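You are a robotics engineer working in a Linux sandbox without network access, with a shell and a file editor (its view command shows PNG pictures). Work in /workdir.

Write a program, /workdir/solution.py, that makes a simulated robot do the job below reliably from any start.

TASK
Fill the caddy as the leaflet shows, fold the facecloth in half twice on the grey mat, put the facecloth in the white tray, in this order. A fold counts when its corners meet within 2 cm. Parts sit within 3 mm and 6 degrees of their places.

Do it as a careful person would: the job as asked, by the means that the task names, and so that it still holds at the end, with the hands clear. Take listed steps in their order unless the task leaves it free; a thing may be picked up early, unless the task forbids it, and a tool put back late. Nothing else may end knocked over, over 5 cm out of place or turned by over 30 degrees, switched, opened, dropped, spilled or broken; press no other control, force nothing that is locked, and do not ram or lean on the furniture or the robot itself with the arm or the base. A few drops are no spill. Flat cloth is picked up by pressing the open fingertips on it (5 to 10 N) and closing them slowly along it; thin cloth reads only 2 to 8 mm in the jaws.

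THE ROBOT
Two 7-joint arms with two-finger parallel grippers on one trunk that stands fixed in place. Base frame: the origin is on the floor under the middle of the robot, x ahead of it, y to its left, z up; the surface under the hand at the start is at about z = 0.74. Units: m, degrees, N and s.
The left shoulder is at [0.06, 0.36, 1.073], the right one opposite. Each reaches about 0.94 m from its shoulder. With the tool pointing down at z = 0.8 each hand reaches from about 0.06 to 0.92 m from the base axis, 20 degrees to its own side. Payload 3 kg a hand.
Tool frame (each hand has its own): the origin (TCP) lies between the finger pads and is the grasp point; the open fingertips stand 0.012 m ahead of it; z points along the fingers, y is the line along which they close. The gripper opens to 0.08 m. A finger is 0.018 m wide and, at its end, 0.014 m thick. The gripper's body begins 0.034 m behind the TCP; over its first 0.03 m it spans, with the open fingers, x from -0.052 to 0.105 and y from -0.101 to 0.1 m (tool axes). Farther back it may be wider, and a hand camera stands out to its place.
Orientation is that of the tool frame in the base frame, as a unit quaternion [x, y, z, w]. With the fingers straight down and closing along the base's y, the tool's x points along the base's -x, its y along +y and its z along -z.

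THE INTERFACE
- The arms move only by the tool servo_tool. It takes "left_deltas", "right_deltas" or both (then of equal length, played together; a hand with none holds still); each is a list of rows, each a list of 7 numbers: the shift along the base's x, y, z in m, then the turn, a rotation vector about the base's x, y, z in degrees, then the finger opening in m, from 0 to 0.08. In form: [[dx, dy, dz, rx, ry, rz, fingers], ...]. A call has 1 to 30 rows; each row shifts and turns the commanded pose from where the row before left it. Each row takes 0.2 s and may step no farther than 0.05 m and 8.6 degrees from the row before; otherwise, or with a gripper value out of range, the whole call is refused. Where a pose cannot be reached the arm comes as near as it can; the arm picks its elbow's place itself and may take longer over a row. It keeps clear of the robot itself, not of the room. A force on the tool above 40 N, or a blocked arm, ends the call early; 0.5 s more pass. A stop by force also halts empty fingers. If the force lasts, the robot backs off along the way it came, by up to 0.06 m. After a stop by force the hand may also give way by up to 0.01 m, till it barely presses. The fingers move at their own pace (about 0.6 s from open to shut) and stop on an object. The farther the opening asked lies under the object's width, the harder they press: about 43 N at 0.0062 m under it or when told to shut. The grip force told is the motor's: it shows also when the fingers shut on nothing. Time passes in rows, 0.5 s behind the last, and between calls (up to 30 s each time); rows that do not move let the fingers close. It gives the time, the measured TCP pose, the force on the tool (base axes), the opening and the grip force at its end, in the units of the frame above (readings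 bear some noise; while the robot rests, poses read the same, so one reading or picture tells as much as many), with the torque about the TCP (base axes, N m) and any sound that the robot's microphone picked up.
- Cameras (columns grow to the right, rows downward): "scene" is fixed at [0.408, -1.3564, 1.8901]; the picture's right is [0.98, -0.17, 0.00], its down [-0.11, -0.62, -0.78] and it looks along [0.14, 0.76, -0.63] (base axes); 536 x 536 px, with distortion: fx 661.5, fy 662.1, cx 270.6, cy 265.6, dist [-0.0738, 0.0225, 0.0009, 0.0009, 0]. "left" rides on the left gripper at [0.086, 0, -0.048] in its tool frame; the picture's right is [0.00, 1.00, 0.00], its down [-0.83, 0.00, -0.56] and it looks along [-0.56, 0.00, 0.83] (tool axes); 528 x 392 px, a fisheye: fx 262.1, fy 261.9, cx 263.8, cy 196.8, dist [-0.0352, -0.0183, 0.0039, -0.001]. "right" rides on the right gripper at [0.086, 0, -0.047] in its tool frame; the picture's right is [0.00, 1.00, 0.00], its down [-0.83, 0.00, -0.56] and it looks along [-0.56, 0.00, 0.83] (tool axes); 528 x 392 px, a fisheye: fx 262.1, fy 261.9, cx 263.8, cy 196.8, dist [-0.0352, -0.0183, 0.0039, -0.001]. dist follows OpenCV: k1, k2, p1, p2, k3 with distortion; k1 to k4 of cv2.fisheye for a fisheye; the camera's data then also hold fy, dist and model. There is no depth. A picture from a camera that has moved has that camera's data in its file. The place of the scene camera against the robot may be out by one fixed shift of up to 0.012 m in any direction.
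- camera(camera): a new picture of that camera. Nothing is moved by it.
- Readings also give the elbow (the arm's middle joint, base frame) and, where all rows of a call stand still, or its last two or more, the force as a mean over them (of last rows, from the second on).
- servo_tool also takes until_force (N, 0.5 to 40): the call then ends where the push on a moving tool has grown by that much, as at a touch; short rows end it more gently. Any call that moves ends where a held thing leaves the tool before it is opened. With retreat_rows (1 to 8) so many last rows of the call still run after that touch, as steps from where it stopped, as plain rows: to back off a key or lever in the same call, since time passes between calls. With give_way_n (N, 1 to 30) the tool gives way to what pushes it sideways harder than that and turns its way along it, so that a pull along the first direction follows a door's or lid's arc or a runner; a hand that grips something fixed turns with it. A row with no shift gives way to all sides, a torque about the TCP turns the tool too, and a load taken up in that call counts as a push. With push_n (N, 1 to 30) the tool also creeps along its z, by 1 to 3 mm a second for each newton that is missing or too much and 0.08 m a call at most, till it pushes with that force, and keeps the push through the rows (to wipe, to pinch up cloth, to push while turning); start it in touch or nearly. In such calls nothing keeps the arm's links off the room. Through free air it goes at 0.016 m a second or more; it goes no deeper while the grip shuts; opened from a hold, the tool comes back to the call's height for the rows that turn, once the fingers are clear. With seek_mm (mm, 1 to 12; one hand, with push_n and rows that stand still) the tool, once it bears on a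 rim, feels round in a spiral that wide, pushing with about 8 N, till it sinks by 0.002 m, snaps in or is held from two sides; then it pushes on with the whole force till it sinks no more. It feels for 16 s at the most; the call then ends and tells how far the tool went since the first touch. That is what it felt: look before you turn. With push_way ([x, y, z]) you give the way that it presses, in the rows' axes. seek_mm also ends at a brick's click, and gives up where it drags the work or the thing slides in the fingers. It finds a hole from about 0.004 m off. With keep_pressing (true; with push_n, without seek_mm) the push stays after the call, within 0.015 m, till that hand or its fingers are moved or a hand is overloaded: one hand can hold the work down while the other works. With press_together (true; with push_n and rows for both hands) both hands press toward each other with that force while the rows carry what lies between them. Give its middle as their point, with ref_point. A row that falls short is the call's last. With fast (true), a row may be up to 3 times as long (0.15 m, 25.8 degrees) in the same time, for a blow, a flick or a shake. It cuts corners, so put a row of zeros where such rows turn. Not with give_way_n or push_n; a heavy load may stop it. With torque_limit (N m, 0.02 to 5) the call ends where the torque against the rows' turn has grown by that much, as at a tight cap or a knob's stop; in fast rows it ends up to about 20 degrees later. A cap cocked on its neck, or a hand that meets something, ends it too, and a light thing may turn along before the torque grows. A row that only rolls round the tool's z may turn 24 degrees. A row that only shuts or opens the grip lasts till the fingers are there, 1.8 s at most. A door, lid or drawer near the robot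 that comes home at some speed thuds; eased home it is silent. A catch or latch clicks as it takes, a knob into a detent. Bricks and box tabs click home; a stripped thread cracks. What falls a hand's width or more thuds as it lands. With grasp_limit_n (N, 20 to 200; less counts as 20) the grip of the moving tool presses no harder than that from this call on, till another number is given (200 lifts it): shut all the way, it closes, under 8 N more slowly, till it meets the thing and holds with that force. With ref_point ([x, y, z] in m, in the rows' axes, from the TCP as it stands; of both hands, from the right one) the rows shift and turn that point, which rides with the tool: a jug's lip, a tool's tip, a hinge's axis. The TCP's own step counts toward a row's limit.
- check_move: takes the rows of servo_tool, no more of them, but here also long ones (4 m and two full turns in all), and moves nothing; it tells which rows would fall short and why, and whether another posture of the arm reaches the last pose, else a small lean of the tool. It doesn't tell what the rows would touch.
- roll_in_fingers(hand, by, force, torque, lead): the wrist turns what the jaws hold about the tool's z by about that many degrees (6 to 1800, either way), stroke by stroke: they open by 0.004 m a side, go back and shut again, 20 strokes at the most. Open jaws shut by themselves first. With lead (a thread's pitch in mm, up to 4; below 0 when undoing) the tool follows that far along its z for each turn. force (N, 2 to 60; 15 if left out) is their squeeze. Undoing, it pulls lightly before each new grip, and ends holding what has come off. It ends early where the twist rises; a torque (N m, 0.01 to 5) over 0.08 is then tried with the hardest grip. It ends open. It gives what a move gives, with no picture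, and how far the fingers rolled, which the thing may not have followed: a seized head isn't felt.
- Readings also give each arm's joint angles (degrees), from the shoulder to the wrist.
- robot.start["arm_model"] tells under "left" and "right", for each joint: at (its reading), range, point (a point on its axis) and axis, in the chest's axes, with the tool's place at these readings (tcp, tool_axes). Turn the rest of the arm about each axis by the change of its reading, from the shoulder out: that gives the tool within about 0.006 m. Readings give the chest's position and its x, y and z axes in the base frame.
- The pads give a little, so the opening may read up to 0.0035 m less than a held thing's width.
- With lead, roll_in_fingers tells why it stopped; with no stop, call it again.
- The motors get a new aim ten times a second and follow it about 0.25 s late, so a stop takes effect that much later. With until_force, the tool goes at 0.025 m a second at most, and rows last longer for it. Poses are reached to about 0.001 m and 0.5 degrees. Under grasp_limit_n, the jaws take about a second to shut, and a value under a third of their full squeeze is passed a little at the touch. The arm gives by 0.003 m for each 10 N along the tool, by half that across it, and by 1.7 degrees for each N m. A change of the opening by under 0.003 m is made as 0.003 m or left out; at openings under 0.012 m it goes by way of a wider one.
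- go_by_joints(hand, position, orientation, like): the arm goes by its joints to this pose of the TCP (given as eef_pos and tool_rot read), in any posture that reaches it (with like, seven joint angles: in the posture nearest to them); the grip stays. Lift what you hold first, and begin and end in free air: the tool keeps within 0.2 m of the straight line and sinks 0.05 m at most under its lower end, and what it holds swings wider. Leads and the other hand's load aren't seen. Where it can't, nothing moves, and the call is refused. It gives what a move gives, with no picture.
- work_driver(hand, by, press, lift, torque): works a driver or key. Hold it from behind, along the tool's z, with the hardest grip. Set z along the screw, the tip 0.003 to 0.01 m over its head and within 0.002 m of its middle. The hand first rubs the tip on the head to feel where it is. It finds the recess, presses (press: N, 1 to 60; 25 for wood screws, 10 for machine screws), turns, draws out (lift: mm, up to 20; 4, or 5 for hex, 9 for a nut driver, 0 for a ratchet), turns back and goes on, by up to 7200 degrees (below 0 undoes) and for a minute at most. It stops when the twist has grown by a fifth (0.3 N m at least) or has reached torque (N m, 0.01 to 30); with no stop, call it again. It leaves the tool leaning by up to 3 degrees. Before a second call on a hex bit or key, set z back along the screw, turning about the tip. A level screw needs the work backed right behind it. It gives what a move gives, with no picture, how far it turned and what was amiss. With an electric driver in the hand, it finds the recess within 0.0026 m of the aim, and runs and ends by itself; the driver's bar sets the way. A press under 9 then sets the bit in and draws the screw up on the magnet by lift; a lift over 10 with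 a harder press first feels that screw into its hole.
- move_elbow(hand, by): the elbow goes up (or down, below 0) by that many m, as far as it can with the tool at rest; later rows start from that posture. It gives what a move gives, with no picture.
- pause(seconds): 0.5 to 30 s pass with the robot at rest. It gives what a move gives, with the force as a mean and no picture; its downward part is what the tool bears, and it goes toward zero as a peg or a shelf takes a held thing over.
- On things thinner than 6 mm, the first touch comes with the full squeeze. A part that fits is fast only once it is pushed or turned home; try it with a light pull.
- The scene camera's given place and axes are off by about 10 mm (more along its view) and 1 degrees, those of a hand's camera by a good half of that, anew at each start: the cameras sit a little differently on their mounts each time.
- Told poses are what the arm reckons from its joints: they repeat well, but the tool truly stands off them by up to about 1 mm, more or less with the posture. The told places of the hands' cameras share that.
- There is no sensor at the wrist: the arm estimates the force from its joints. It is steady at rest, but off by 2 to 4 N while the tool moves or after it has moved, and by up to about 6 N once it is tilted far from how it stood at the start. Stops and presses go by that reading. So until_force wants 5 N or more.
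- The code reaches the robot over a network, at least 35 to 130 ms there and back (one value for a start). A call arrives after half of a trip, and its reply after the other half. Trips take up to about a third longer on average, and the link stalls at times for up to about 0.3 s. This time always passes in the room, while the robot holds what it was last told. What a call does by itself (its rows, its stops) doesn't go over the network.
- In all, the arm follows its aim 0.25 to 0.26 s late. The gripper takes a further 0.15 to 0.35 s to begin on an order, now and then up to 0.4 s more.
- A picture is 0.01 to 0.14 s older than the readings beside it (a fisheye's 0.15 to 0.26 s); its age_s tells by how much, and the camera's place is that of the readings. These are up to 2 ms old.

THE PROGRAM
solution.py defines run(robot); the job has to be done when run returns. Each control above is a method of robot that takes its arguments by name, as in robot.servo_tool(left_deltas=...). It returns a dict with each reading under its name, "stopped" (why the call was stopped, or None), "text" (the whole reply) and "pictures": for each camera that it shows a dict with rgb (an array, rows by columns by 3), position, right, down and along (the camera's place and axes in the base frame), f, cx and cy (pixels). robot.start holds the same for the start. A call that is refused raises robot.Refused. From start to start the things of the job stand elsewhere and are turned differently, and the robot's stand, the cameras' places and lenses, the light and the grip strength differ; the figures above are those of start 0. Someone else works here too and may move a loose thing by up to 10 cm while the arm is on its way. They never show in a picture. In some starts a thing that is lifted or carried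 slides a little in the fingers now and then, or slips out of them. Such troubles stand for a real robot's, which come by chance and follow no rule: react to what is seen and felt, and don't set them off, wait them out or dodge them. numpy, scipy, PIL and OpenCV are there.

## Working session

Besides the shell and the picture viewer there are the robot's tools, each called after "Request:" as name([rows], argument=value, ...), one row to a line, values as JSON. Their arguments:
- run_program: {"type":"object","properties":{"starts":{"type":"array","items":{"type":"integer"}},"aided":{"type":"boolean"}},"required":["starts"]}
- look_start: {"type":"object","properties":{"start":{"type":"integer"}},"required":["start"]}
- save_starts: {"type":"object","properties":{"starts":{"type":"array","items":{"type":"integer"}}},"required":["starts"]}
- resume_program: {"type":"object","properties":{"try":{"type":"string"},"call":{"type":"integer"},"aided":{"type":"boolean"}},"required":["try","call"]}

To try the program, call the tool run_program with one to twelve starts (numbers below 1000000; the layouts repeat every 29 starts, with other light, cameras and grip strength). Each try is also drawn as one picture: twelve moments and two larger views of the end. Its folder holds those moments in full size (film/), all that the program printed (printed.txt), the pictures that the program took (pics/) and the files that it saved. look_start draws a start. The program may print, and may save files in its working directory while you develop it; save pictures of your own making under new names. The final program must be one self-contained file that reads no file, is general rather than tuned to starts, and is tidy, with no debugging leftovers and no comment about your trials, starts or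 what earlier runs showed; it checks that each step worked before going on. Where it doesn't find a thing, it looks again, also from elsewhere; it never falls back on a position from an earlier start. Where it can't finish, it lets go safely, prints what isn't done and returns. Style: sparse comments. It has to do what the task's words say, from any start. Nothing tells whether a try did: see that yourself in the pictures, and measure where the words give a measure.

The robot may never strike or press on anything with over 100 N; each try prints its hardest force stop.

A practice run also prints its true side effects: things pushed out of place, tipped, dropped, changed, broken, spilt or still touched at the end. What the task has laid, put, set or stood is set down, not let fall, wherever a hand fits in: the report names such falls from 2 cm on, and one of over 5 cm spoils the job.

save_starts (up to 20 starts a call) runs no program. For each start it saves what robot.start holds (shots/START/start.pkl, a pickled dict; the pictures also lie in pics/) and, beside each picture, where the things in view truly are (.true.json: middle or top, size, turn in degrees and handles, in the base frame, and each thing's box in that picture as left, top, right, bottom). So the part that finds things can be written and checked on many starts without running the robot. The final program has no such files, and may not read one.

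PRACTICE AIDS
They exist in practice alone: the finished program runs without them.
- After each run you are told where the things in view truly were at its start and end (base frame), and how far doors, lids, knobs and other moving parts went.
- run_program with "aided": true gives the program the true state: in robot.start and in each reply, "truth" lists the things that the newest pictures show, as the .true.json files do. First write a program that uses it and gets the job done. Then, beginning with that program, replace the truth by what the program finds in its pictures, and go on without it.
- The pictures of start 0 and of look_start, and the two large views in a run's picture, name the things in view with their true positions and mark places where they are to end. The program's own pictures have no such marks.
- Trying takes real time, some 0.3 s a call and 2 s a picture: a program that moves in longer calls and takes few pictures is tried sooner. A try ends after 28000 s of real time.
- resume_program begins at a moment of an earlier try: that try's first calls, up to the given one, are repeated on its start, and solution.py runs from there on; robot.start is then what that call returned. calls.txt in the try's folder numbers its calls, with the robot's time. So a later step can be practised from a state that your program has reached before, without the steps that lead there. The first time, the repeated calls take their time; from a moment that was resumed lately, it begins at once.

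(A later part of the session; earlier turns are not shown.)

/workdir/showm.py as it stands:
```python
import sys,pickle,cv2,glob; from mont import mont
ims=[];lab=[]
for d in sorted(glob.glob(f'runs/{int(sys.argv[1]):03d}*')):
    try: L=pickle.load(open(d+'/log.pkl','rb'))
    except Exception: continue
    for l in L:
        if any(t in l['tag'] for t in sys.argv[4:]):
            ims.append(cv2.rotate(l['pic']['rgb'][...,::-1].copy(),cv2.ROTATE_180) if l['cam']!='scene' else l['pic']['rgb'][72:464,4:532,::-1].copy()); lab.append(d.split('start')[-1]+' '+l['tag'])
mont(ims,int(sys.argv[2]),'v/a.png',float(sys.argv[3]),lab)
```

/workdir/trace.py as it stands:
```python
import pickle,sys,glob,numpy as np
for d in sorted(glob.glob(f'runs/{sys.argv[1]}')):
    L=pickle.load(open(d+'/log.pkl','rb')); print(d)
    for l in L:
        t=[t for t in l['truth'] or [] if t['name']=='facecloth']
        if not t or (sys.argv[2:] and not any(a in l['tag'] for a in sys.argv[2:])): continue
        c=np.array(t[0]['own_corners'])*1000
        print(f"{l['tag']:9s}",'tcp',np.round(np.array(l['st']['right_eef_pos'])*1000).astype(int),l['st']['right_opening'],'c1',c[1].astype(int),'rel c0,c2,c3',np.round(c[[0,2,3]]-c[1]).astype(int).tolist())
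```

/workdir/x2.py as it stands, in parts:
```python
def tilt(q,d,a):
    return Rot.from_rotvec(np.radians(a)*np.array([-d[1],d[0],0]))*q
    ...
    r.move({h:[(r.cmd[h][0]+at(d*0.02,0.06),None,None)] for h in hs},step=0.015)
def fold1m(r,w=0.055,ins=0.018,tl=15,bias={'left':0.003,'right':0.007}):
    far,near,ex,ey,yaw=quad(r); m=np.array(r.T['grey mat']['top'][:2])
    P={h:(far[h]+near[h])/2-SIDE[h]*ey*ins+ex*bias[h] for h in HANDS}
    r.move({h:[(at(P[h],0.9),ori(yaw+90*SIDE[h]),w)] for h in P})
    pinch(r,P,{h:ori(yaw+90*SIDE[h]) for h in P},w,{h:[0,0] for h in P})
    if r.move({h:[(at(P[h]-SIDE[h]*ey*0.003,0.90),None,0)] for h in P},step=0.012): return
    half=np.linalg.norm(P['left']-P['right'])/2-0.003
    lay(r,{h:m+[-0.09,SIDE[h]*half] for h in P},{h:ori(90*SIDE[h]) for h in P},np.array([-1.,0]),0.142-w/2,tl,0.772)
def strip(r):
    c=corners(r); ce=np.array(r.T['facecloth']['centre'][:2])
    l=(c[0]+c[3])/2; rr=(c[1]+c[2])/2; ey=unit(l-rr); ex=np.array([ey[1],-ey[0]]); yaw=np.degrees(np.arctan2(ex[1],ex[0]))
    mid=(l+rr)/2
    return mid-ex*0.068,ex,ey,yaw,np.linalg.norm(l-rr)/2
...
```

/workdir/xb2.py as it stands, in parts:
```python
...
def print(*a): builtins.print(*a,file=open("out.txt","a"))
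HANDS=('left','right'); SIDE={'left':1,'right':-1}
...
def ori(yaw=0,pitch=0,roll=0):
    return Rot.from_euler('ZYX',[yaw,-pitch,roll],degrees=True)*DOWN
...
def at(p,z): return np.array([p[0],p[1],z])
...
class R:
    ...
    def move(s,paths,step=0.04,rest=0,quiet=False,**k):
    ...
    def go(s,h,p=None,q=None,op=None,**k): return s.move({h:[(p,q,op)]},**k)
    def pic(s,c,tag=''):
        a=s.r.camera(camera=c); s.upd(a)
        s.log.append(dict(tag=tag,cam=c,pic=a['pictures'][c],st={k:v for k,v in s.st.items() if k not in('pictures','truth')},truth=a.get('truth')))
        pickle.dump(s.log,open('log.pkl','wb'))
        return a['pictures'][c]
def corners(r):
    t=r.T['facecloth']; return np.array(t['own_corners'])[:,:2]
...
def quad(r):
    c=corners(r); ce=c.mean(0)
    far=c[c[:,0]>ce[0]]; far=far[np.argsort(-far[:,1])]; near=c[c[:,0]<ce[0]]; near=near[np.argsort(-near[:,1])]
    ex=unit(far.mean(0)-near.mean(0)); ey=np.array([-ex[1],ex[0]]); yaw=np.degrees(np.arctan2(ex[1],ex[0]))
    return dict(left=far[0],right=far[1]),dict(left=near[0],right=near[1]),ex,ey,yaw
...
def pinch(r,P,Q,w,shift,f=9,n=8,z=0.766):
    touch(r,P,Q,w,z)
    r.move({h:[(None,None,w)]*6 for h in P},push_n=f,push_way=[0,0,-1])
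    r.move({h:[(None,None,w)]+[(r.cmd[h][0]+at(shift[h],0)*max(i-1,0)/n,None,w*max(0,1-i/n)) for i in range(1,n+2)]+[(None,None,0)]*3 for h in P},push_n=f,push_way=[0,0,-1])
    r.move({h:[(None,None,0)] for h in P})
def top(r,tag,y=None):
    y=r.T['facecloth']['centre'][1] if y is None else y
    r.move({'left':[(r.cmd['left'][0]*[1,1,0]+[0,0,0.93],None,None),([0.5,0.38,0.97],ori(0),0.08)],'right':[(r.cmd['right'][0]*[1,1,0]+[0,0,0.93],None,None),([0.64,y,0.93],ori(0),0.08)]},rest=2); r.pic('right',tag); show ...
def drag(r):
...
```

Request:
run_program(starts=[24,2,0,1,25], aided=true)

```text
start 24: the program ran to its end; ended at 91 s after 44 calls; force stops 0; side effects: none; picture: runs/016_start24/film.png
truly, at the start (base frame, m): manicure caddy middle [0.789, 0.262, 0.752], turned -85.0 degrees; hand mist bottle middle [0.596, 0.359, 0.783], turned -112.0 degrees; cotton pad jar middle [0.663, 0.27, 0.765], turned -13.0 degrees; buffer block middle [0.675, 0.187, 0.782], turned -11.0 degrees; hand balm tub middle [0.564, 0.215, 0.766], turned -46.0 degrees; finger bowl middle [0.746, 0.45, 0.757], turned -36.0 degrees; cuticle oil dropper middle [0.542, 0.35, 0.775], turned -130.0 degrees; scrubbing brush middle [0.635, 0.107, 0.752], turned 130.0 degrees; wooden jar lid middle [0.54, -0.427, 0.753], turned -79.0 degrees; facecloth middle [0.716, -0.131, 0.743], its own corners [[0.558, 0.013, 0.743], [0.581, -0.287, 0.743], [0.864, -0.271, 0.743], [0.841, 0.029, 0.744]], 100% lying open; grey mat top [0.695, -0.11, 0.74], turned -90.0 degrees; tray top [0.709, -0.396, 0.744], turned -90.0 degrees; white tray middle [0.709, -0.396, 0.755], turned -90.0 degrees
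truly, at the end (base frame, m): manicure caddy middle [0.789, 0.262, 0.752], turned -85.0 degrees; hand mist bottle middle [0.596, 0.359, 0.783], turned -112.0 degrees; cotton pad jar middle [0.663, 0.27, 0.765], turned -13.0 degrees; buffer block middle [0.675, 0.187, 0.782], turned -11.0 degrees; hand balm tub middle [0.564, 0.215, 0.766], turned -46.0 degrees; finger bowl middle [0.746, 0.45, 0.757], turned -36.0 degrees; cuticle oil dropper middle [0.542, 0.35, 0.775], turned -130.0 degrees; scrubbing brush middle [0.635, 0.107, 0.752], turned 130.0 degrees; wooden jar lid middle [0.54, -0.427, 0.753], turned -79.0 degrees; facecloth middle [0.71, -0.396, 0.756], its own corners [[0.785, -0.466, 0.759], [0.784, -0.452, 0.751], [0.755, -0.473, 0.751], [0.774, -0.475, 0.754]], 28% lying open; grey mat top [0.695, -0.11, 0.74], turned -90.0 degrees; tray top [0.709, -0.396, 0.744], turned -90.0 degrees; white tray middle [0.709, -0.396, 0.755], turned -90.0 degrees

start 2: the program ran to its end; ended at 92 s after 44 calls; force stops 0; side effects: none; picture: runs/016_start2/film.png
truly, at the start (base frame, m): manicure caddy middle [0.775, 0.412, 0.752], turned 62.0 degrees; hand mist bottle middle [0.627, 0.426, 0.783], turned 10.0 degrees; cotton pad jar middle [0.586, 0.359, 0.765], turned -5.0 degrees; buffer block middle [0.601, 0.509, 0.782], turned 55.0 degrees; hand balm tub middle [0.724, 0.191, 0.766], turned -52.0 degrees; finger bowl middle [0.562, 0.438, 0.757], turned -94.0 degrees; cuticle oil dropper middle [0.627, 0.201, 0.775], turned 122.0 degrees; scrubbing brush middle [0.555, 0.226, 0.752], turned -67.0 degrees; wooden jar lid middle [0.563, -0.333, 0.753], turned -173.0 degrees; facecloth middle [0.698, -0.026, 0.743],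 its own corners [[0.56, 0.138, 0.743], [0.544, -0.163, 0.743], [0.827, -0.184, 0.743], [0.843, 0.117, 0.744]], 100% lying open; grey mat top [0.695, -0.01, 0.74], turned -90.0 degrees; tray top [0.72, -0.344, 0.744], turned -88.0 degrees; white tray middle [0.72, -0.344, 0.755], turned -88.0 degrees
truly, at the end (base frame, m): manicure caddy middle [0.775, 0.412, 0.752], turned 62.0 degrees; hand mist bottle middle [0.627, 0.426, 0.783], turned 10.0 degrees; cotton pad jar middle [0.586, 0.359, 0.765], turned -5.0 degrees; buffer block middle [0.601, 0.509, 0.782], turned 55.0 degrees; hand balm tub middle [0.724, 0.191, 0.766], turned -52.0 degrees; finger bowl middle [0.562, 0.438, 0.757], turned -94.0 degrees; cuticle oil dropper middle [0.627, 0.201, 0.775], turned 122.0 degrees; scrubbing brush middle [0.555, 0.226, 0.752], turned -67.0 degrees; wooden jar lid middle [0.563, -0.333, 0.753], turned -173.0 degrees; facecloth middle [0.719, -0.292, 0.761], its own corners [[0.806, -0.306, 0.757], [0.783, -0.216, 0.743], [0.752, -0.239, 0.743], [0.798, -0.334, 0.769]], 30% lying open; grey mat top [0.695, -0.01, 0.74], turned -90.0 degrees; tray top [0.72, -0.343, 0.744], turned -88.0 degrees; white tray middle [0.72, -0.343, 0.755], turned -88.0 degrees

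start 0: the program ran to its end; ended at 89 s after 44 calls; force stops 0; side effects: none; picture: runs/016_start0/film.png
truly, at the start (base frame, m): manicure caddy middle [0.792, 0.342, 0.752], turned 83.0 degrees; hand mist bottle middle [0.736, 0.498, 0.783], turned 88.0 degrees; cotton pad jar middle [0.603, 0.276, 0.765], turned -163.0 degrees; buffer block middle [0.83, 0.144, 0.782], turned -1.0 degrees; hand balm tub middle [0.605, 0.152, 0.766], turned -49.0 degrees; finger bowl middle [0.561, 0.355, 0.757], turned -81.0 degrees; cuticle oil dropper middle [0.676, 0.507, 0.775], turned 61.0 degrees; scrubbing brush middle [0.7, 0.133, 0.752], turned 173.0 degrees; wooden jar lid middle [0.529, -0.31, 0.753], turned 125.0 degrees; facecloth middle [0.693, -0.086, 0.743], its own corners [[0.53, 0.054, 0.743], [0.563, -0.246, 0.743], [0.845, -0.221, 0.743], [0.813, 0.078, 0.744]], 100% lying open; grey mat top [0.695, -0.06, 0.74], turned -90.0 degrees; tray top [0.736, -0.393, 0.744], turned -90.0 degrees; white tray middle [0.736, -0.393, 0.755], turned -90.0 degrees
truly, at the end (base frame, m): manicure caddy middle [0.792, 0.342, 0.752], turned 83.0 degrees; hand mist bottle middle [0.736, 0.498, 0.783], turned 88.0 degrees; cotton pad jar middle [0.603, 0.276, 0.765], turned -163.0 degrees; buffer block middle [0.83, 0.144, 0.782], turned -1.0 degrees; hand balm tub middle [0.605, 0.152, 0.766], turned -49.0 degrees; finger bowl middle [0.561, 0.355, 0.757], turned -81.0 degrees; cuticle oil dropper middle [0.676, 0.507, 0.775], turned 61.0 degrees; scrubbing brush middle [0.7, 0.133, 0.752], turned 173.0 degrees; wooden jar lid middle [0.529, -0.31, 0.753], turned 125.0 degrees; facecloth middle [0.74, -0.381, 0.768], its own corners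 [[0.699, -0.327, 0.747], [0.795, -0.353, 0.747], [0.781, -0.399, 0.747], [0.802, -0.443, 0.754]], 21% lying open; grey mat top [0.695, -0.06, 0.74], turned -90.0 degrees; tray top [0.736, -0.393, 0.744], turned -90.0 degrees; white tray middle [0.736, -0.393, 0.755], turned -90.0 degrees

start 1: the program ran to its end; ended at 89 s after 44 calls; force stops 0; side effects: none; picture: runs/016_start1/film.png
truly, at the start (base frame, m): manicure caddy middle [0.786, 0.289, 0.752], turned -92.0 degrees; hand mist bottle middle [0.78, 0.509, 0.783], turned 40.0 degrees; cotton pad jar middle [0.666, 0.262, 0.765], turned -81.0 degrees; buffer block middle [0.603, 0.486, 0.782], turned 55.0 degrees; hand balm tub middle [0.664, 0.162, 0.766], turned -11.0 degrees; finger bowl middle [0.611, 0.36, 0.757], turned -122.0 degrees; cuticle oil dropper middle [0.556, 0.249, 0.775], turned -162.0 degrees; scrubbing brush middle [0.592, 0.165, 0.752], turned 128.0 degrees; wooden jar lid middle [0.55, -0.371, 0.753], turned 26.0 degrees; facecloth middle [0.721, -0.085, 0.743], its own corners [[0.601, 0.093, 0.743], [0.553, -0.205, 0.743], [0.832, -0.256, 0.743], [0.88, 0.041, 0.744]], 100% lying open; grey mat top [0.695, -0.06, 0.74], turned -90.0 degrees; tray top [0.704, -0.372, 0.744], turned -90.0 degrees; white tray middle [0.704, -0.372, 0.755], turned -90.0 degrees
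truly, at the end (base frame, m): manicure caddy middle [0.786, 0.289, 0.752], turned -92.0 degrees; hand mist bottle middle [0.78, 0.509, 0.783], turned 40.0 degrees; cotton pad jar middle [0.666, 0.262, 0.765], turned -81.0 degrees; buffer block middle [0.603, 0.486, 0.782], turned 55.0 degrees; hand balm tub middle [0.665, 0.162, 0.766], turned -11.0 degrees; finger bowl middle [0.611, 0.36, 0.757], turned -122.0 degrees; cuticle oil dropper middle [0.556, 0.249, 0.775], turned -162.0 degrees; scrubbing brush middle [0.592, 0.165, 0.752], turned 128.0 degrees; wooden jar lid middle [0.55, -0.371, 0.753], turned 26.0 degrees; facecloth middle [0.703, -0.366, 0.766], its own corners [[0.766, -0.336, 0.776], [0.69, -0.433, 0.747], [0.729, -0.465, 0.747], [0.766, -0.382, 0.787]], 23% lying open; grey mat top [0.695, -0.06, 0.74], turned -90.0 degrees; tray top [0.704, -0.372, 0.744], turned -90.0 degrees; white tray middle [0.704, -0.372, 0.755], turned -90.0 degrees

start 25: the program ran to its end; ended at 94 s after 44 calls; force stops 0; side effects: none; picture: runs/016_start25/film.png
truly, at the start (base frame, m): manicure caddy middle [0.776, 0.332, 0.752], turned -97.0 degrees; hand mist bottle middle [0.64, 0.391, 0.783], turned 154.0 degrees; cotton pad jar middle [0.832, 0.083, 0.765], turned 73.0 degrees; buffer block middle [0.632, 0.154, 0.782], turned 178.0 degrees; hand balm tub middle [0.56, 0.09, 0.766], turned -67.0 degrees; finger bowl middle [0.567, 0.406, 0.757], turned 118.0 degrees; cuticle oil dropper middle [0.582, 0.29, 0.775], turned 141.0 degrees; scrubbing brush middle [0.586, 0.219, 0.752], turned -179.0 degrees; wooden jar lid middle [0.539, -0.348, 0.753], turned -177.0 degrees; facecloth middle [0.675, -0.118, 0.743],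 its own corners [[0.522, 0.032, 0.743], [0.535, -0.269, 0.743], [0.819, -0.262, 0.743], [0.805, 0.038, 0.744]], 100% lying open; grey mat top [0.695, -0.11, 0.74], turned -90.0 degrees; tray top [0.731, -0.43, 0.744], turned -77.0 degrees; white tray middle [0.731, -0.43, 0.755], turned -77.0 degrees
truly, at the end (base frame, m): manicure caddy middle [0.776, 0.332, 0.752], turned -97.0 degrees; hand mist bottle middle [0.64, 0.391, 0.783], turned 154.0 degrees; cotton pad jar middle [0.832, 0.083, 0.765], turned 73.0 degrees; buffer block middle [0.632, 0.154, 0.782], turned 178.0 degrees; hand balm tub middle [0.56, 0.09, 0.766], turned -67.0 degrees; finger bowl middle [0.567, 0.406, 0.757], turned 118.0 degrees; cuticle oil dropper middle [0.582, 0.29, 0.775], turned 141.0 degrees; scrubbing brush middle [0.586, 0.219, 0.752], turned -179.0 degrees; wooden jar lid middle [0.539, -0.348, 0.753], turned -177.0 degrees; facecloth middle [0.713, -0.412, 0.768], its own corners [[0.766, -0.365, 0.778], [0.803, -0.396, 0.75], [0.701, -0.423, 0.752], [0.777, -0.449, 0.782]], 21% lying open; grey mat top [0.695, -0.11, 0.74], turned -90.0 degrees; tray top [0.731, -0.43, 0.744], turned -77.0 degrees; white tray middle [0.731, -0.43, 0.755], turned -77.0 degrees
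```

```bash
cd /workdir; grep -hE "^VAR|stopp" runs/016_*/out.txt | cut -c1-150; python3 trace.py '016*' top 2down 3pinched;  python3 showm.py 16 6 0.55 2down top2 3hang 3down 3open top3
```

```text
VAR ((0.002, 0.014), (0.05, 0.0, 0.004, 20), ((0.03, -0.012), 0, 0.07, 0.08, 10, 1.0))
VAR ((0, 0.016), (0.055, 0.02, 0.004, 0), ((0.012, -0.03), 90, 0.07, 0.08, 10, 1.0))
VAR ((-0.003, 0.019), (0.055, 0.035, 0.01, 20), ((0.022, -0.022), 45, 0.07, 0.08, 10, 1.0))
VAR ((0.0, 0.016), (0.05, 0.02, 0.01, 20), ((0, 0), 0, 0.07, 0.08))
VAR ((-0.005, 0.021), (0.05, 0.02, 0.01, 0), ((0, 0), 45, 0.08, 0.08))
runs/016_start0
top1      tcp [640 -86 930] 0.0796 c1 [ 733 -200  743] rel c0,c2,c3 [[-10, 299, 0], [-27, -19, 6], [-6, 279, 6]]
2down     tcp [ 655 -129  778] 0.0058 c1 [ 734 -188  743] rel c0,c2,c3 [[-99, 225, 0], [-28, -20, 6], [-23, 93, 29]]
top2      tcp [640 -95 930] 0.0796 c1 [ 734 -188  743] rel c0,c2,c3 [[-99, 226, 0], [-28, -20, 6], [-15, 10, 22]]
3pinched  tcp [ 692 -108  765] 0.0126 c1 [ 736 -163  743] rel c0,c2,c3 [[-90, 186, 0], [-21, -7, 11], [-19, 14, 12]]
top3      tcp [ 676 -394  930] 0.0799 c1 [ 795 -353  747] rel c0,c2,c3 [[-96, 26, 0], [-14, -46, 0], [7, -90, 7]]
runs/016_start1
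top1      tcp [640 -84 929] 0.0799 c1 [ 707 -193  743] rel c0,c2,c3 [[14, 296, 0], [1, -23, 11], [18, 275, 6]]
2down     tcp [ 665 -115  779] 0.0081 c1 [ 741 -182  743] rel c0,c2,c3 [[-30, 88, 24], [-31, -22, 5], [-32, 88, 31]]
top2      tcp [ 640 -108  931] 0.0799 c1 [ 741 -182  743] rel c0,c2,c3 [[-26, 99, 28], [-31, -22, 5], [-24, 84, 44]]
3pinched  tcp [ 675 -137  763] 0.0161 c1 [ 735 -173  743] rel c0,c2,c3 [[-17, 89, 28], [-25, -24, 6], [-34, 49, 32]]
top3      tcp [ 643 -372  930] 0.0799 c1 [ 690 -433  747] rel c0,c2,c3 [[76, 97, 29], [39, -32, 0], [76, 51, 40]]
runs/016_start2
top1      tcp [640 -26 929] 0.0795 c1 [ 703 -139  743] rel c0,c2,c3 [[12, 293, 0], [2, -28, 8], [20, 270, 6]]
2down     tcp [676 -55 778] 0.0073 c1 [ 741 -128  743] rel c0,c2,c3 [[-23, 103, 28], [-31, -24, 5], [-31, 85, 30]]
top2      tcp [640 -53 930] 0.0801 c1 [ 741 -128  743] rel c0,c2,c3 [[-23, 121, 33], [-31, -24, 5], [-21, 91, 39]]
3pinched  tcp [681 -71 769] 0.0084 c1 [ 752 -139  743] rel c0,c2,c3 [[-59, 120, 56], [-30, -24, 5], [-61, 90, 60]]
top3      tcp [ 661 -344  930] 0.0801 c1 [ 783 -216  743] rel c0,c2,c3 [[23, -90, 14], [-31, -23, 0], [15, -118, 26]]
runs/016_start24
top1      tcp [ 640 -131  929] 0.0801 c1 [ 739 -247  743] rel c0,c2,c3 [[-20, 300, 0], [-30, -22, 5], [-13, 278, 6]]
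2down     tcp [ 676 -167  779] 0.0068 c1 [ 743 -231  743] rel c0,c2,c3 [[-19, 103, 28], [-29, -22, 5], [-25, 87, 38]]
top2      tcp [ 639 -163  931] 0.0798 c1 [ 743 -231  743] rel c0,c2,c3 [[-1, -12, 12], [-29, -22, 4], [-11, -20, 7]]
3pinched  tcp [ 667 -176  768] 0.0174 c1 [ 742 -214  743] rel c0,c2,c3 [[-5, -15, 15], [-33, -17, 5], [-15, -20, 9]]
top3      tcp [ 649 -396  930] 0.0801 c1 [ 784 -452  751] rel c0,c2,c3 [[1, -14, 8], [-29, -21, 0], [-10, -23, 3]]
runs/016_start25
top1      tcp [ 640 -118  930] 0.0798 c1 [ 708 -242  743] rel c0,c2,c3 [[10, 295, 0], [2, -24, 9], [20, 272, 4]]
2down     tcp [ 666 -163  780] 0.0084 c1 [ 743 -231  743] rel c0,c2,c3 [[-27, 98, 27], [-32, -23, 5], [-33, 93, 31]]
top2      tcp [ 639 -160  930] 0.0796 c1 [ 743 -229  743] rel c0,c2,c3 [[-24, 112, 29], [-31, -24, 5], [-19, 76, 43]]
3pinched  tcp [ 660 -156  767] 0.0182 c1 [ 731 -203  743] rel c0,c2,c3 [[-13, 86, 35], [-20, -15, 10], [-32, 30, 38]]
top3      tcp [ 671 -431  930] 0.08 c1 [ 803 -396  750] rel c0,c2,c3 [[-37, 31, 28], [-102, -27, 2], [-26, -53, 32]]
```

View /workdir/v/a.png

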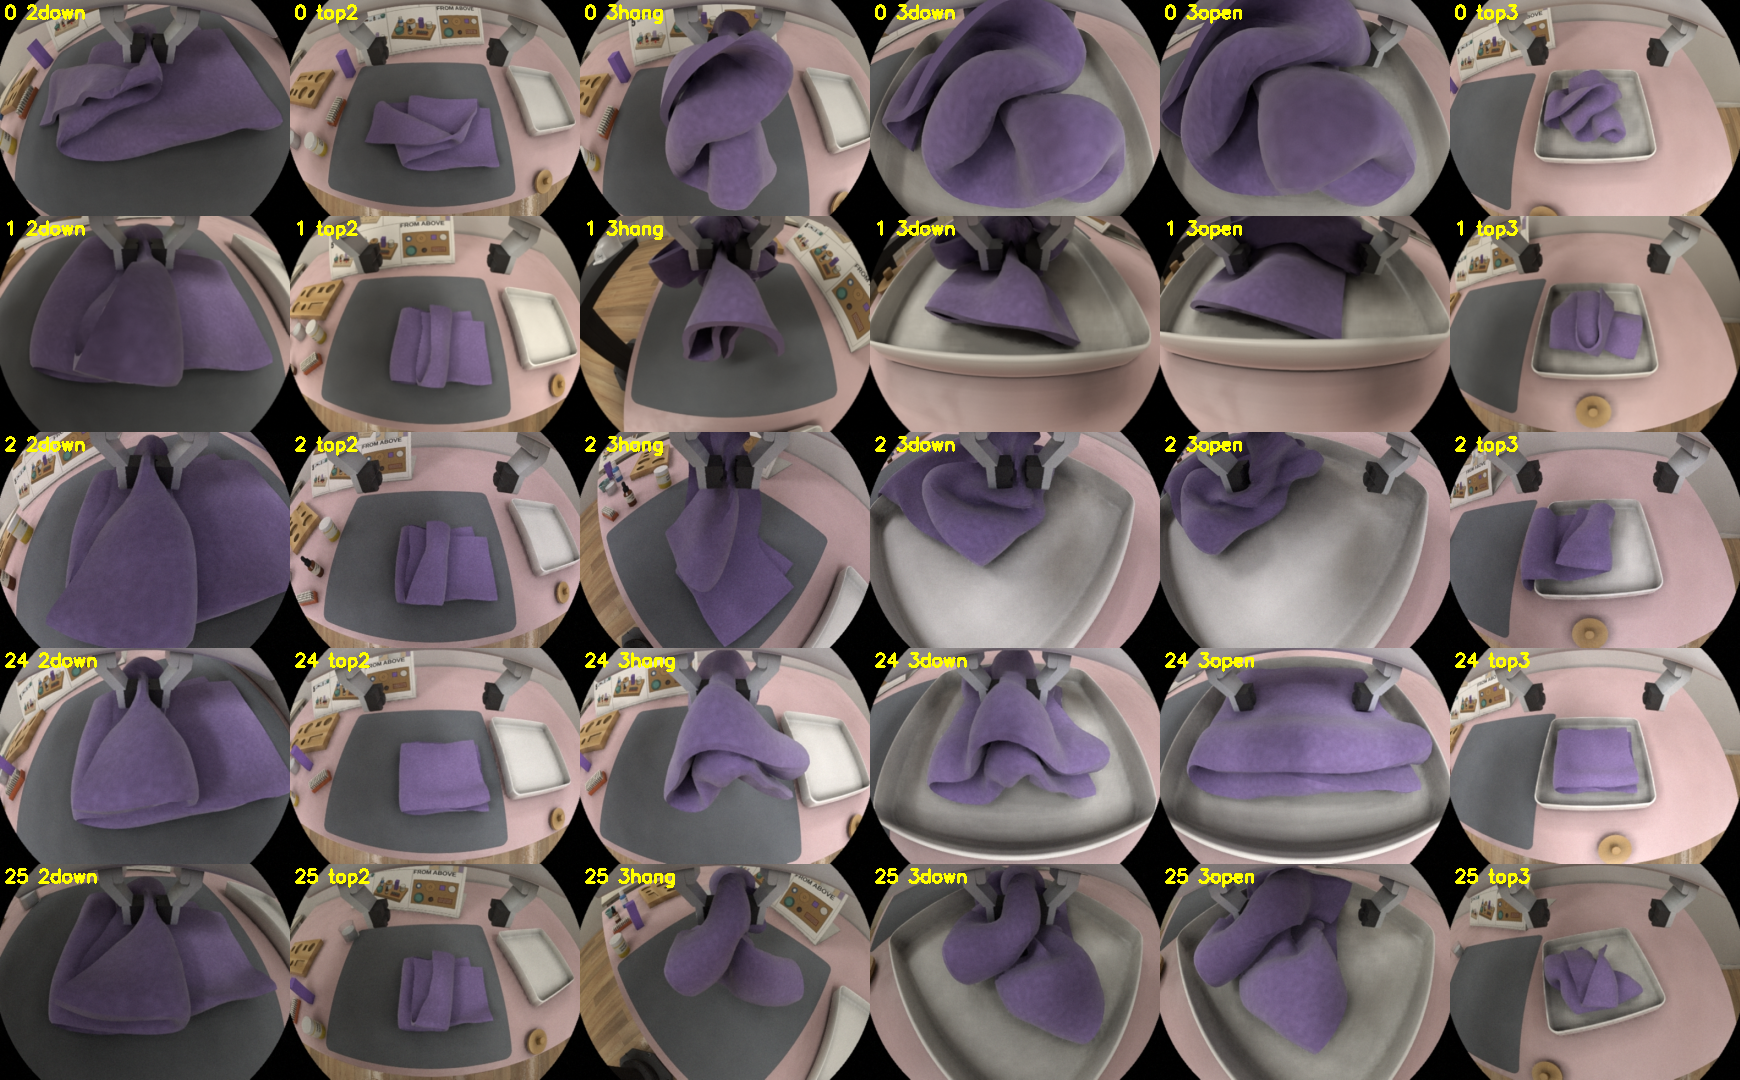

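```bash
cd /workdir; cat > x3.py <<'E'
def lay2(r,END,Q,L,tl,zend,tag='',extra=0.0,k=1.1):
    d=np.array([-1.,0]); hs=list(END); ss=np.linspace(L+0.025,zend-0.752,9)
    def way(h,s,e=extra): return at(END[h]-d*((s-ss[-1])*k+e),0.752+s),tilt(Q[h],d,tl*np.clip((L-s)/(L-ss[-1]),0,1)),0
    if r.move({h:[way(h,ss[0])] for h in hs},step=0.015,rest=3): return
    if tag: r.pic(hs[-1],tag+'hang')
    if r.move({h:[way(h,s) for s in ss[1:]]+[way(h,ss[-1],0)] for h in hs},step=0.012,rest=2): return
    if tag: r.pic(hs[-1],tag+'down')
    r.move({h:[(None,None,0.03)] for h in hs},rest=2)
    r.move({h:[(r.cmd[h][0]+at(d*0.03,0.025),None,None),(r.cmd[h][0]+at(d*0.04,0.10),None,None)] for h in hs},step=0.015)
def fold1n(r,tl,bias,w=0.055,ins=0.018):
    far,near,ex,ey,yaw=quad(r); m=np.array(r.T['grey mat']['top'][:2])
    P={h:(far[h]+near[h])/2-SIDE[h]*ey*ins+ex*b for h,b in zip(HANDS,bias)}
    r.move({h:[(at(P[h],0.9),ori(yaw+90*SIDE[h]),w)] for h in P})
    pinch(r,P,{h:ori(yaw+90*SIDE[h]) for h in P},w,{h:[0,0] for h in P})
    if r.move({h:[(at(P[h]-SIDE[h]*ey*0.003,0.90),None,0)] for h in P},step=0.012): return
    half=np.linalg.norm(P['left']-P['right'])/2-0.003
    lay2(r,{h:m+[-0.15,SIDE[h]*half] for h in P},{h:ori(90*SIDE[h]) for h in P},0.142-w/2,tl,0.778,extra=0.015)
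def fold2n(r,w,dx,dy,tl,extra,turn=-90,f=9):
    m=np.array(r.T['grey mat']['top'][:2]); ce,ex,ey,yaw,half=strip(r); h='right'
    P={h:ce+ex*dx+ey*dy}
    pinch(r,P,{h:ori(yaw)},w,{h:[0,0]},f=f,z=0.770)
    r.pic(h,'2pinched')
    if r.move({h:[(at(P[h],0.93),None,0)]},step=0.012): return
    lay2(r,{h:m+[-0.15,-0.03]},{h:ori(turn)},0.17-w/2,tl,0.782,tag='2',extra=extra)
def run(robot):
    r=R(robot); k=int(round(r.T['manicure caddy']['centre'][1]*1000))
    V={262:((45,(.003,.005)),(.055,0,.005,45,.03)),412:((60,(.003,.005)),(.055,0,.005,60,.03)),342:((45,(.003,.003)),(.055,-.012,.005,60,.03)),289:((60,(.0,.003)),(.055,.015,.003,60,.03))}[k]
    print('VAR',V)
    fold1n(r,*V[0]); top(r,'top1')
    fold2n(r,*V[1]); top(r,'top2')
E
cat xb2.py x2.py x3.py > solution.py; python3 -c "import solution"
```

```text
(no output)
```

Request:
run_program(starts=[24,2,0,1], aided=true)

```text
start 24: the program ran to its end; ended at 67 s after 28 calls; force stops 0; side effects: none; picture: runs/017_start24/film.png
truly, at the start (base frame, m): manicure caddy middle [0.789, 0.262, 0.752], turned -85.0 degrees; hand mist bottle middle [0.596, 0.359, 0.783], turned -112.0 degrees; cotton pad jar middle [0.663, 0.27, 0.765], turned -13.0 degrees; buffer block middle [0.675, 0.187, 0.782], turned -11.0 degrees; hand balm tub middle [0.564, 0.215, 0.766], turned -46.0 degrees; finger bowl middle [0.746, 0.45, 0.757], turned -36.0 degrees; cuticle oil dropper middle [0.542, 0.35, 0.775], turned -130.0 degrees; scrubbing brush middle [0.635, 0.107, 0.752], turned 130.0 degrees; wooden jar lid middle [0.54, -0.427, 0.753], turned -79.0 degrees; facecloth middle [0.716, -0.131, 0.743], its own corners [[0.558, 0.013, 0.743], [0.581, -0.287, 0.743], [0.864, -0.271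, 0.743], [0.841, 0.029, 0.744]], 100% lying open; grey mat top [0.695, -0.11, 0.74], turned -90.0 degrees; tray top [0.709, -0.396, 0.744], turned -90.0 degrees; white tray middle [0.709, -0.396, 0.755], turned -90.0 degrees
truly, at the end (base frame, m): manicure caddy middle [0.789, 0.262, 0.752], turned -85.0 degrees; hand mist bottle middle [0.596, 0.359, 0.783], turned -112.0 degrees; cotton pad jar middle [0.663, 0.27, 0.765], turned -13.0 degrees; buffer block middle [0.675, 0.187, 0.782], turned -11.0 degrees; hand balm tub middle [0.564, 0.215, 0.766], turned -46.0 degrees; finger bowl middle [0.746, 0.45, 0.757], turned -36.0 degrees; cuticle oil dropper middle [0.542, 0.35, 0.775], turned -130.0 degrees; scrubbing brush middle [0.635, 0.107, 0.752], turned 130.0 degrees; wooden jar lid middle [0.54, -0.427, 0.753], turned -79.0 degrees; facecloth middle [0.604, -0.138, 0.754], its own corners [[0.695, -0.191, 0.743], [0.675, -0.193, 0.743], [0.653, -0.212, 0.744], [0.685, -0.199, 0.755]], 29% lying open; grey mat top [0.695, -0.11, 0.74], turned -90.0 degrees; tray top [0.709, -0.396, 0.744], turned -90.0 degrees; white tray middle [0.709, -0.396, 0.755], turned -90.0 degrees; manicure leaflet middle [1.0, 0.115, 0.873], turned -84.0 degrees

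start 2: the program ran to its end; ended at 62 s after 25 calls; force stops 1, the hardest at 40 N; side effects: none; picture: runs/017_start2/film.png
truly, at the start (base frame, m): manicure caddy middle [0.775, 0.412, 0.752], turned 62.0 degrees; hand mist bottle middle [0.627, 0.426, 0.783], turned 10.0 degrees; cotton pad jar middle [0.586, 0.359, 0.765], turned -5.0 degrees; buffer block middle [0.601, 0.509, 0.782], turned 55.0 degrees; hand balm tub middle [0.724, 0.191, 0.766], turned -52.0 degrees; finger bowl middle [0.562, 0.438, 0.757], turned -94.0 degrees; cuticle oil dropper middle [0.627, 0.201, 0.775], turned 122.0 degrees; scrubbing brush middle [0.555, 0.226, 0.752], turned -67.0 degrees; wooden jar lid middle [0.563, -0.333, 0.753], turned -173.0 degrees; facecloth middle [0.698, -0.026, 0.743], its own corners [[0.56, 0.138, 0.743], [0.544, -0.163, 0.743], [0.827, -0.184, 0.743], [0.843, 0.117, 0.744]], 100% lying open; grey mat top [0.695, -0.01, 0.74], turned -90.0 degrees; tray top [0.72, -0.344, 0.744], turned -88.0 degrees; white tray middle [0.72, -0.344, 0.755], turned -88.0 degrees
truly, at the end (base frame, m): manicure caddy middle [0.775, 0.412, 0.752], turned 62.0 degrees; hand mist bottle middle [0.627, 0.426, 0.783], turned 10.0 degrees; cotton pad jar middle [0.586, 0.359, 0.765], turned -5.0 degrees; buffer block middle [0.601, 0.509, 0.782], turned 55.0 degrees; hand balm tub middle [0.724, 0.191, 0.766], turned -52.0 degrees; finger bowl middle [0.562, 0.438, 0.757], turned -94.0 degrees; cuticle oil dropper middle [0.627, 0.201, 0.775], turned 122.0 degrees; scrubbing brush middle [0.555, 0.226, 0.752], turned -67.0 degrees; wooden jar lid middle [0.563, -0.333, 0.753], turned -173.0 degrees; facecloth middle [0.578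, -0.041, 0.757], its own corners [[0.655, -0.091, 0.743], [0.639, -0.092, 0.743], [0.621, -0.116, 0.745], [0.673, -0.094, 0.743]], 29% lying open; grey mat top [0.695, -0.01, 0.74], turned -90.0 degrees; tray top [0.72, -0.344, 0.744], turned -88.0 degrees; white tray middle [0.72, -0.344, 0.755], turned -88.0 degrees

start 0: the program ran to its end; ended at 63 s after 28 calls; force stops 0; side effects: none; picture: runs/017_start0/film.png
truly, at the start (base frame, m): manicure caddy middle [0.792, 0.342, 0.752], turned 83.0 degrees; hand mist bottle middle [0.736, 0.498, 0.783], turned 88.0 degrees; cotton pad jar middle [0.603, 0.276, 0.765], turned -163.0 degrees; buffer block middle [0.83, 0.144, 0.782], turned -1.0 degrees; hand balm tub middle [0.605, 0.152, 0.766], turned -49.0 degrees; finger bowl middle [0.561, 0.355, 0.757], turned -81.0 degrees; cuticle oil dropper middle [0.676, 0.507, 0.775], turned 61.0 degrees; scrubbing brush middle [0.7, 0.133, 0.752], turned 173.0 degrees; wooden jar lid middle [0.529, -0.31, 0.753], turned 125.0 degrees; facecloth middle [0.693, -0.086, 0.743], its own corners [[0.53, 0.054, 0.743], [0.563, -0.246, 0.743], [0.845, -0.221, 0.743], [0.813, 0.078, 0.744]], 100% lying open; grey mat top [0.695, -0.06, 0.74], turned -90.0 degrees; tray top [0.736, -0.393, 0.744], turned -90.0 degrees; white tray middle [0.736, -0.393, 0.755], turned -90.0 degrees
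truly, at the end (base frame, m): manicure caddy middle [0.792, 0.342, 0.752], turned 83.0 degrees; hand mist bottle middle [0.736, 0.498, 0.783], turned 88.0 degrees; cotton pad jar middle [0.603, 0.276, 0.765], turned -163.0 degrees; buffer block middle [0.83, 0.144, 0.782], turned -1.0 degrees; hand balm tub middle [0.605, 0.152, 0.766], turned -49.0 degrees; finger bowl middle [0.561, 0.355, 0.757], turned -81.0 degrees; cuticle oil dropper middle [0.676, 0.507, 0.775], turned 61.0 degrees; scrubbing brush middle [0.7, 0.133, 0.752], turned 173.0 degrees; wooden jar lid middle [0.529, -0.31, 0.753], turned 125.0 degrees; facecloth middle [0.61, -0.1, 0.755], its own corners [[0.697, -0.15, 0.743], [0.68, -0.156, 0.743], [0.646, -0.158, 0.742], [0.693, -0.157, 0.755]], 28% lying open; grey mat top [0.695, -0.06, 0.74], turned -90.0 degrees; tray top [0.736, -0.393, 0.744], turned -90.0 degrees; white tray middle [0.736, -0.393, 0.755], turned -90.0 degrees; manicure leaflet middle [1.023, -0.044, 0.873], turned -76.0 degrees

start 1: the program ran to its end; ended at 57 s after 28 calls; force stops 0; side effects: none; picture: runs/017_start1/film.png
truly, at the start (base frame, m): manicure caddy middle [0.786, 0.289, 0.752], turned -92.0 degrees; hand mist bottle middle [0.78, 0.509, 0.783], turned 40.0 degrees; cotton pad jar middle [0.666, 0.262, 0.765], turned -81.0 degrees; buffer block middle [0.603, 0.486, 0.782], turned 55.0 degrees; hand balm tub middle [0.664, 0.162, 0.766], turned -11.0 degrees; finger bowl middle [0.611, 0.36, 0.757], turned -122.0 degrees; cuticle oil dropper middle [0.556, 0.249, 0.775], turned -162.0 degrees; scrubbing brush middle [0.592, 0.165, 0.752], turned 128.0 degrees; wooden jar lid middle [0.55, -0.371, 0.753], turned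 26.0 degrees; facecloth middle [0.721, -0.085, 0.743], its own corners [[0.601, 0.093, 0.743], [0.553, -0.205, 0.743], [0.832, -0.256, 0.743], [0.88, 0.041, 0.744]], 100% lying open; grey mat top [0.695, -0.06, 0.74], turned -90.0 degrees; tray top [0.704, -0.372, 0.744], turned -90.0 degrees; white tray middle [0.704, -0.372, 0.755], turned -90.0 degrees
truly, at the end (base frame, m): manicure caddy middle [0.786, 0.289, 0.752], turned -92.0 degrees; hand mist bottle middle [0.78, 0.509, 0.783], turned 40.0 degrees; cotton pad jar middle [0.666, 0.262, 0.765], turned -81.0 degrees; buffer block middle [0.603, 0.486, 0.782], turned 55.0 degrees; hand balm tub middle [0.664, 0.162, 0.766], turned -11.0 degrees; finger bowl middle [0.611, 0.36, 0.757], turned -122.0 degrees; cuticle oil dropper middle [0.556, 0.249, 0.775], turned -162.0 degrees; scrubbing brush middle [0.592, 0.165, 0.752], turned 128.0 degrees; wooden jar lid middle [0.55, -0.371, 0.753], turned 26.0 degrees; facecloth middle [0.639, -0.075, 0.755], its own corners [[0.702, -0.155, 0.747], [0.694, -0.148, 0.743], [0.665, -0.168, 0.744], [0.697, -0.155, 0.758]], 29% lying open; grey mat top [0.695, -0.06, 0.74], turned -90.0 degrees; tray top [0.704, -0.372, 0.744], turned -90.0 degrees; white tray middle [0.704, -0.372, 0.755], turned -90.0 degrees; manicure leaflet middle [1.003, 0.054, 0.873], turned -84.0 degrees
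```

```bash
cd /workdir; grep -hE "^VAR|stopp" runs/017_*/out.txt | cut -c1-250; python3 trace.py '017*' ;  python3 showm.py 17 5 0.55 top1 2pinched 2hang 2down top2
```

```text
VAR ((45, (0.003, 0.003)), (0.055, -0.012, 0.005, 60, 0.03))
12.6  l [0.676 0.048 0.756] e[ 1.4 -0.9  0.6] F[-1.7, 1.0, 3.9] op0.0061 g5.0 r [ 0.706 -0.216  0.757] e[1.6 0.2 0.5] F[-2.0, 1.7, 2.9] op0.0061 g9.0 stopped in row 8 (left hand): the held thing left the tool; the comman
VAR ((60, (0.0, 0.003)), (0.055, 0.015, 0.003, 60, 0.03))
12.4  l [0.738 0.048 0.756] e[ 1.1 -0.4  0.8] F[-0.5, 0.6, 2.3] op0.0057 g5.9 r [ 0.7   -0.213  0.756] e[0.2 0.4 0.7] F[-0.8, -0.9, 3.1] op0.006 g8.2 stopped in row 8 (left hand): the held thing left the tool; the comman
26.6  l [0.5  0.38 0.97] e[  42.8 -310.9  -69.8] F[-0.6, 1.9, 0.0] op0.0577 g3.0 r [ 0.64  -0.085  0.93 ] e[ -90.9 -102.2  -25.6] F[-1.2, 0.6, 2.6] op0.0762 g1.5 stopped in row 2 (left hand): the arm was blocked (arm near the other 
VAR ((60, (0.003, 0.005)), (0.055, 0, 0.005, 60, 0.03))
57.4  r [ 0.545 -0.04   0.782] e[32.3 -0.4  3.6] F[0.2, 0.8, -3.5] op0.0073 g25.1 stopped in row 25 (right hand): the force on the tool passed its limit
VAR ((45, (0.003, 0.005)), (0.055, 0, 0.005, 45, 0.03))
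runs/017_start0
top1      tcp [639 -87 929] 0.0799 c1 [ 662 -209  744] rel c0,c2,c3 [[11, 301, -1], [20, -2, -1], [16, 298, 5]]
2pinched  tcp [596 -54 759] 0.0086 c1 [ 659 -190  743] rel c0,c2,c3 [[11, 270, 0], [20, -3, 0], [16, 268, 6]]
2hang     tcp [726 -90 919] 0.0079 c1 [ 712 -154  765] rel c0,c2,c3 [[21, 5, -9], [-39, -8, 13], [32, 4, 1]]
2down     tcp [545 -89 783] 0.0072 c1 [ 680 -156  743] rel c0,c2,c3 [[17, 6, 0], [-35, -2, -1], [14, -1, 12]]
top2      tcp [ 639 -101  930] 0.0799 c1 [ 680 -156  743] rel c0,c2,c3 [[17, 6, 0], [-34, -2, -1], [13, -1, 12]]
runs/017_start1
top1      tcp [ 549 -187  904] 0.0762 c1 [ 668 -207  744] rel c0,c2,c3 [[2, 301, -1], [16, -3, 2], [12, 297, 3]]
2pinched  tcp [623 -55 759] 0.0112 c1 [ 673 -183  744] rel c0,c2,c3 [[-1, 260, -1], [16, -3, 2], [10, 256, 3]]
2hang     tcp [727 -91 919] 0.0088 c1 [ 722 -152  774] rel c0,c2,c3 [[20, -3, -3], [-14, -23, 16], [29, -2, 9]]
2down     tcp [649 -91 848] 0.008 c1 [ 694 -151  743] rel c0,c2,c3 [[9, -8, 4], [-29, -19, 0], [4, -7, 13]]
top2      tcp [640 -86 930] 0.0799 c1 [ 694 -148  743] rel c0,c2,c3 [[8, -7, 4], [-29, -20, 1], [3, -7, 15]]
runs/017_start2
top1      tcp [641 -26 930] 0.0798 c1 [ 667 -158  744] rel c0,c2,c3 [[4, 300, -1], [15, -3, 3], [9, 297, 5]]
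2pinched  tcp [609  -4 759] 0.0095 c1 [ 668 -137  744] rel c0,c2,c3 [[3, 263, -1], [15, -3, 3], [8, 261, 5]]
2hang     tcp [727 -40 920] 0.0078 c1 [ 715 -102  769] rel c0,c2,c3 [[22, 2, -5], [-13, -18, 11], [35, 6, 4]]
top2      tcp [640 -45 930] 0.0801 c1 [639 -92 743] rel c0,c2,c3 [[16, 1, 0], [-18, -24, 2], [34, -2, 0]]
runs/017_start24
top1      tcp [ 640 -131  930] 0.0801 c1 [ 667 -258  744] rel c0,c2,c3 [[4, 300, -1], [12, -4, 5], [11, 297, 5]]
2pinched  tcp [ 608 -104  758] 0.0086 c1 [ 666 -238  744] rel c0,c2,c3 [[5, 264, -1], [12, -4, 5], [12, 261, 5]]
2hang     tcp [ 726 -140  920] 0.0073 c1 [ 718 -202  770] rel c0,c2,c3 [[25, 4, -6], [-15, -16, 10], [35, 5, 5]]
2down     tcp [ 544 -140  782] 0.007 c1 [ 675 -193  743] rel c0,c2,c3 [[20, 2, 0], [-22, -19, 1], [11, -6, 12]]
top2      tcp [ 640 -138  930] 0.0801 c1 [ 675 -193  743] rel c0,c2,c3 [[20, 2, 0], [-22, -19, 1], [10, -6, 12]]
```

View /workdir/v/a.png

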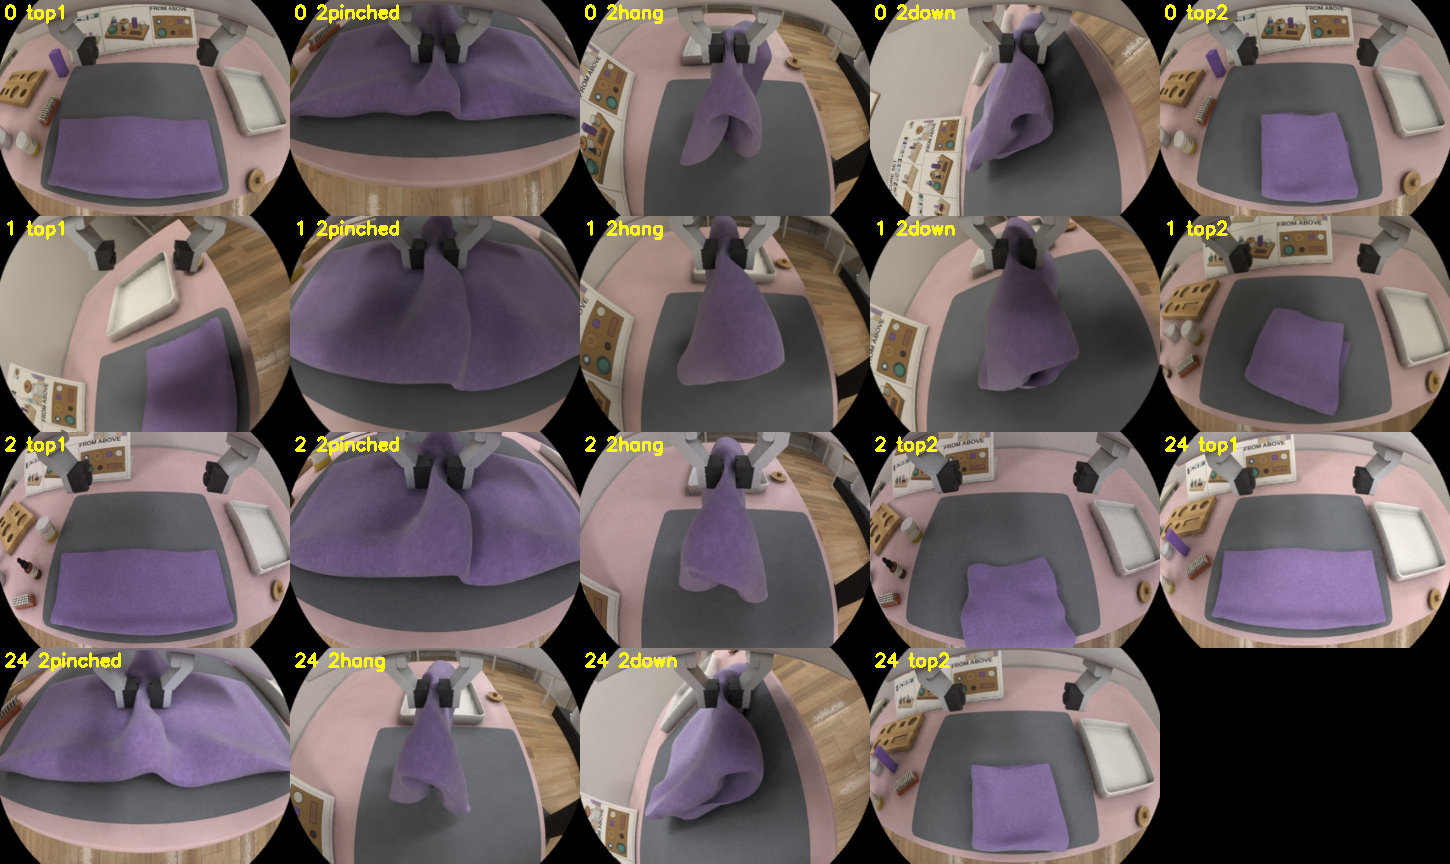

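```bash
cd /workdir; python3 - <<'E'
s=open('x2.py').read()
s=s.replace("bias={'left':0.003,'right':0.007}","bias={'left':0.003,'right':0.006}")
open('x2.py','w').write(s)
s=open('xb2.py').read()
s=s.replace("""    r.move({'left':[(r.cmd['left'][0]*[1,1,0]+[0,0,0.93],None,None),([0.5,0.38,0.97],ori(0),0.08)],'right':[(r.cmd['right'][0]*[1,1,0]+[0,0,0.93],None,None),([0.64,y,0.93],ori(0),0.08)]},rest=2)""",
"""    r.move({'left':[(at(r.cmd['left'][0]+[0,0.05,0],0.93),None,None),([0.5,0.38,0.97],ori(0),0.08)],'right':[(at(r.cmd['right'][0],0.93),None,None),([0.64,y,0.93],ori(0),0.08)]},rest=2)""")
open('xb2.py','w').write(s)
E
cat > x3.py <<'E'
def fold2u(r,h,w,dx,ins,f,k=1.1,Hh=0.135):
    m=np.array(r.T['grey mat']['top'][:2]); ce,ex,ey,yaw,half=strip(r); sd=SIDE[h]; o=np.array([0.,sd])
    G=ce+ex*dx+sd*ey*(half-ins-w/2)
    pinch(r,{h:G},{h:ori(yaw)},w,{h:-sd*ey*w/4},f=9,z=0.770); r.pic(h,'2pinched'); G=r.cmd[h][0][:2]
    L=2*half-w-ins; C=m+[-0.03+dx,0]+o*0.075
    if r.move({h:[(at(G-o*0.03,0.86),None,0),(at(C-o*0.06,0.752+L+0.03),ori(0),0),(at(C+o*0.02,0.752+L+0.025),None,0)]},step=0.015,rest=3): return
    r.pic(h,'2hang')
    K=C-o*Hh*k
    if r.move({h:[(at(K,0.752+L-Hh),None,0)]},step=0.012,rest=2): return
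    r.pic(h,'2mid')
    c=corners(r); free=(c[0]+c[3])/2 if h=='right' else (c[1]+c[2])/2
    E=free+[-0.070+dx,0]-o*(w+ins); Rr=L-Hh
    def way(t): return at(K+(E-K)*np.sin(np.radians(t)),0.776+(0.752+Rr-0.776)*np.cos(np.radians(t))),None,0
    if r.move({h:[way(t) for t in (15,30,45,60,75,90)]},step=0.012,rest=2): return
    r.pic(h,'2down')
    r.move({h:[(None,None,0)]*4},push_n=f,push_way=[0,0,-1]); p=r.cmd[h][0]; n=10; w2=w+0.012
    r.move({h:[(p+at(o,0)*max(0,(i-1))/n*(w2-0.008)/2,None,0.012+(w2-0.012)*min(i,n)/n) for i in range(1,n+2)]+[(None,None,w2)]*2},push_n=f,push_way=[0,0,-1]); r.pic(h,'2open')
    r.go(h,r.cmd[h][0]+[0,0,0.06],step=0.015)
def run(robot):
    r=R(robot); k=int(round(r.T['manicure caddy']['centre'][1]*1000))
    V={262:('right',.055,0,.012,5),412:('right',.06,0.015,.015,3),342:('left',.055,0,.012,5),289:('left',.06,.015,.015,3)}[k]
    print('VAR',V)
    fold1m(r); top(r,'top1')
    if V[0]=='left': r.go('right',[0.55,-0.42,0.97])
    fold2u(r,*V); top(r,'top2')
E
cat xb2.py x2.py x3.py > solution.py; python3 -c "import solution"
```

```text
(no output)
```

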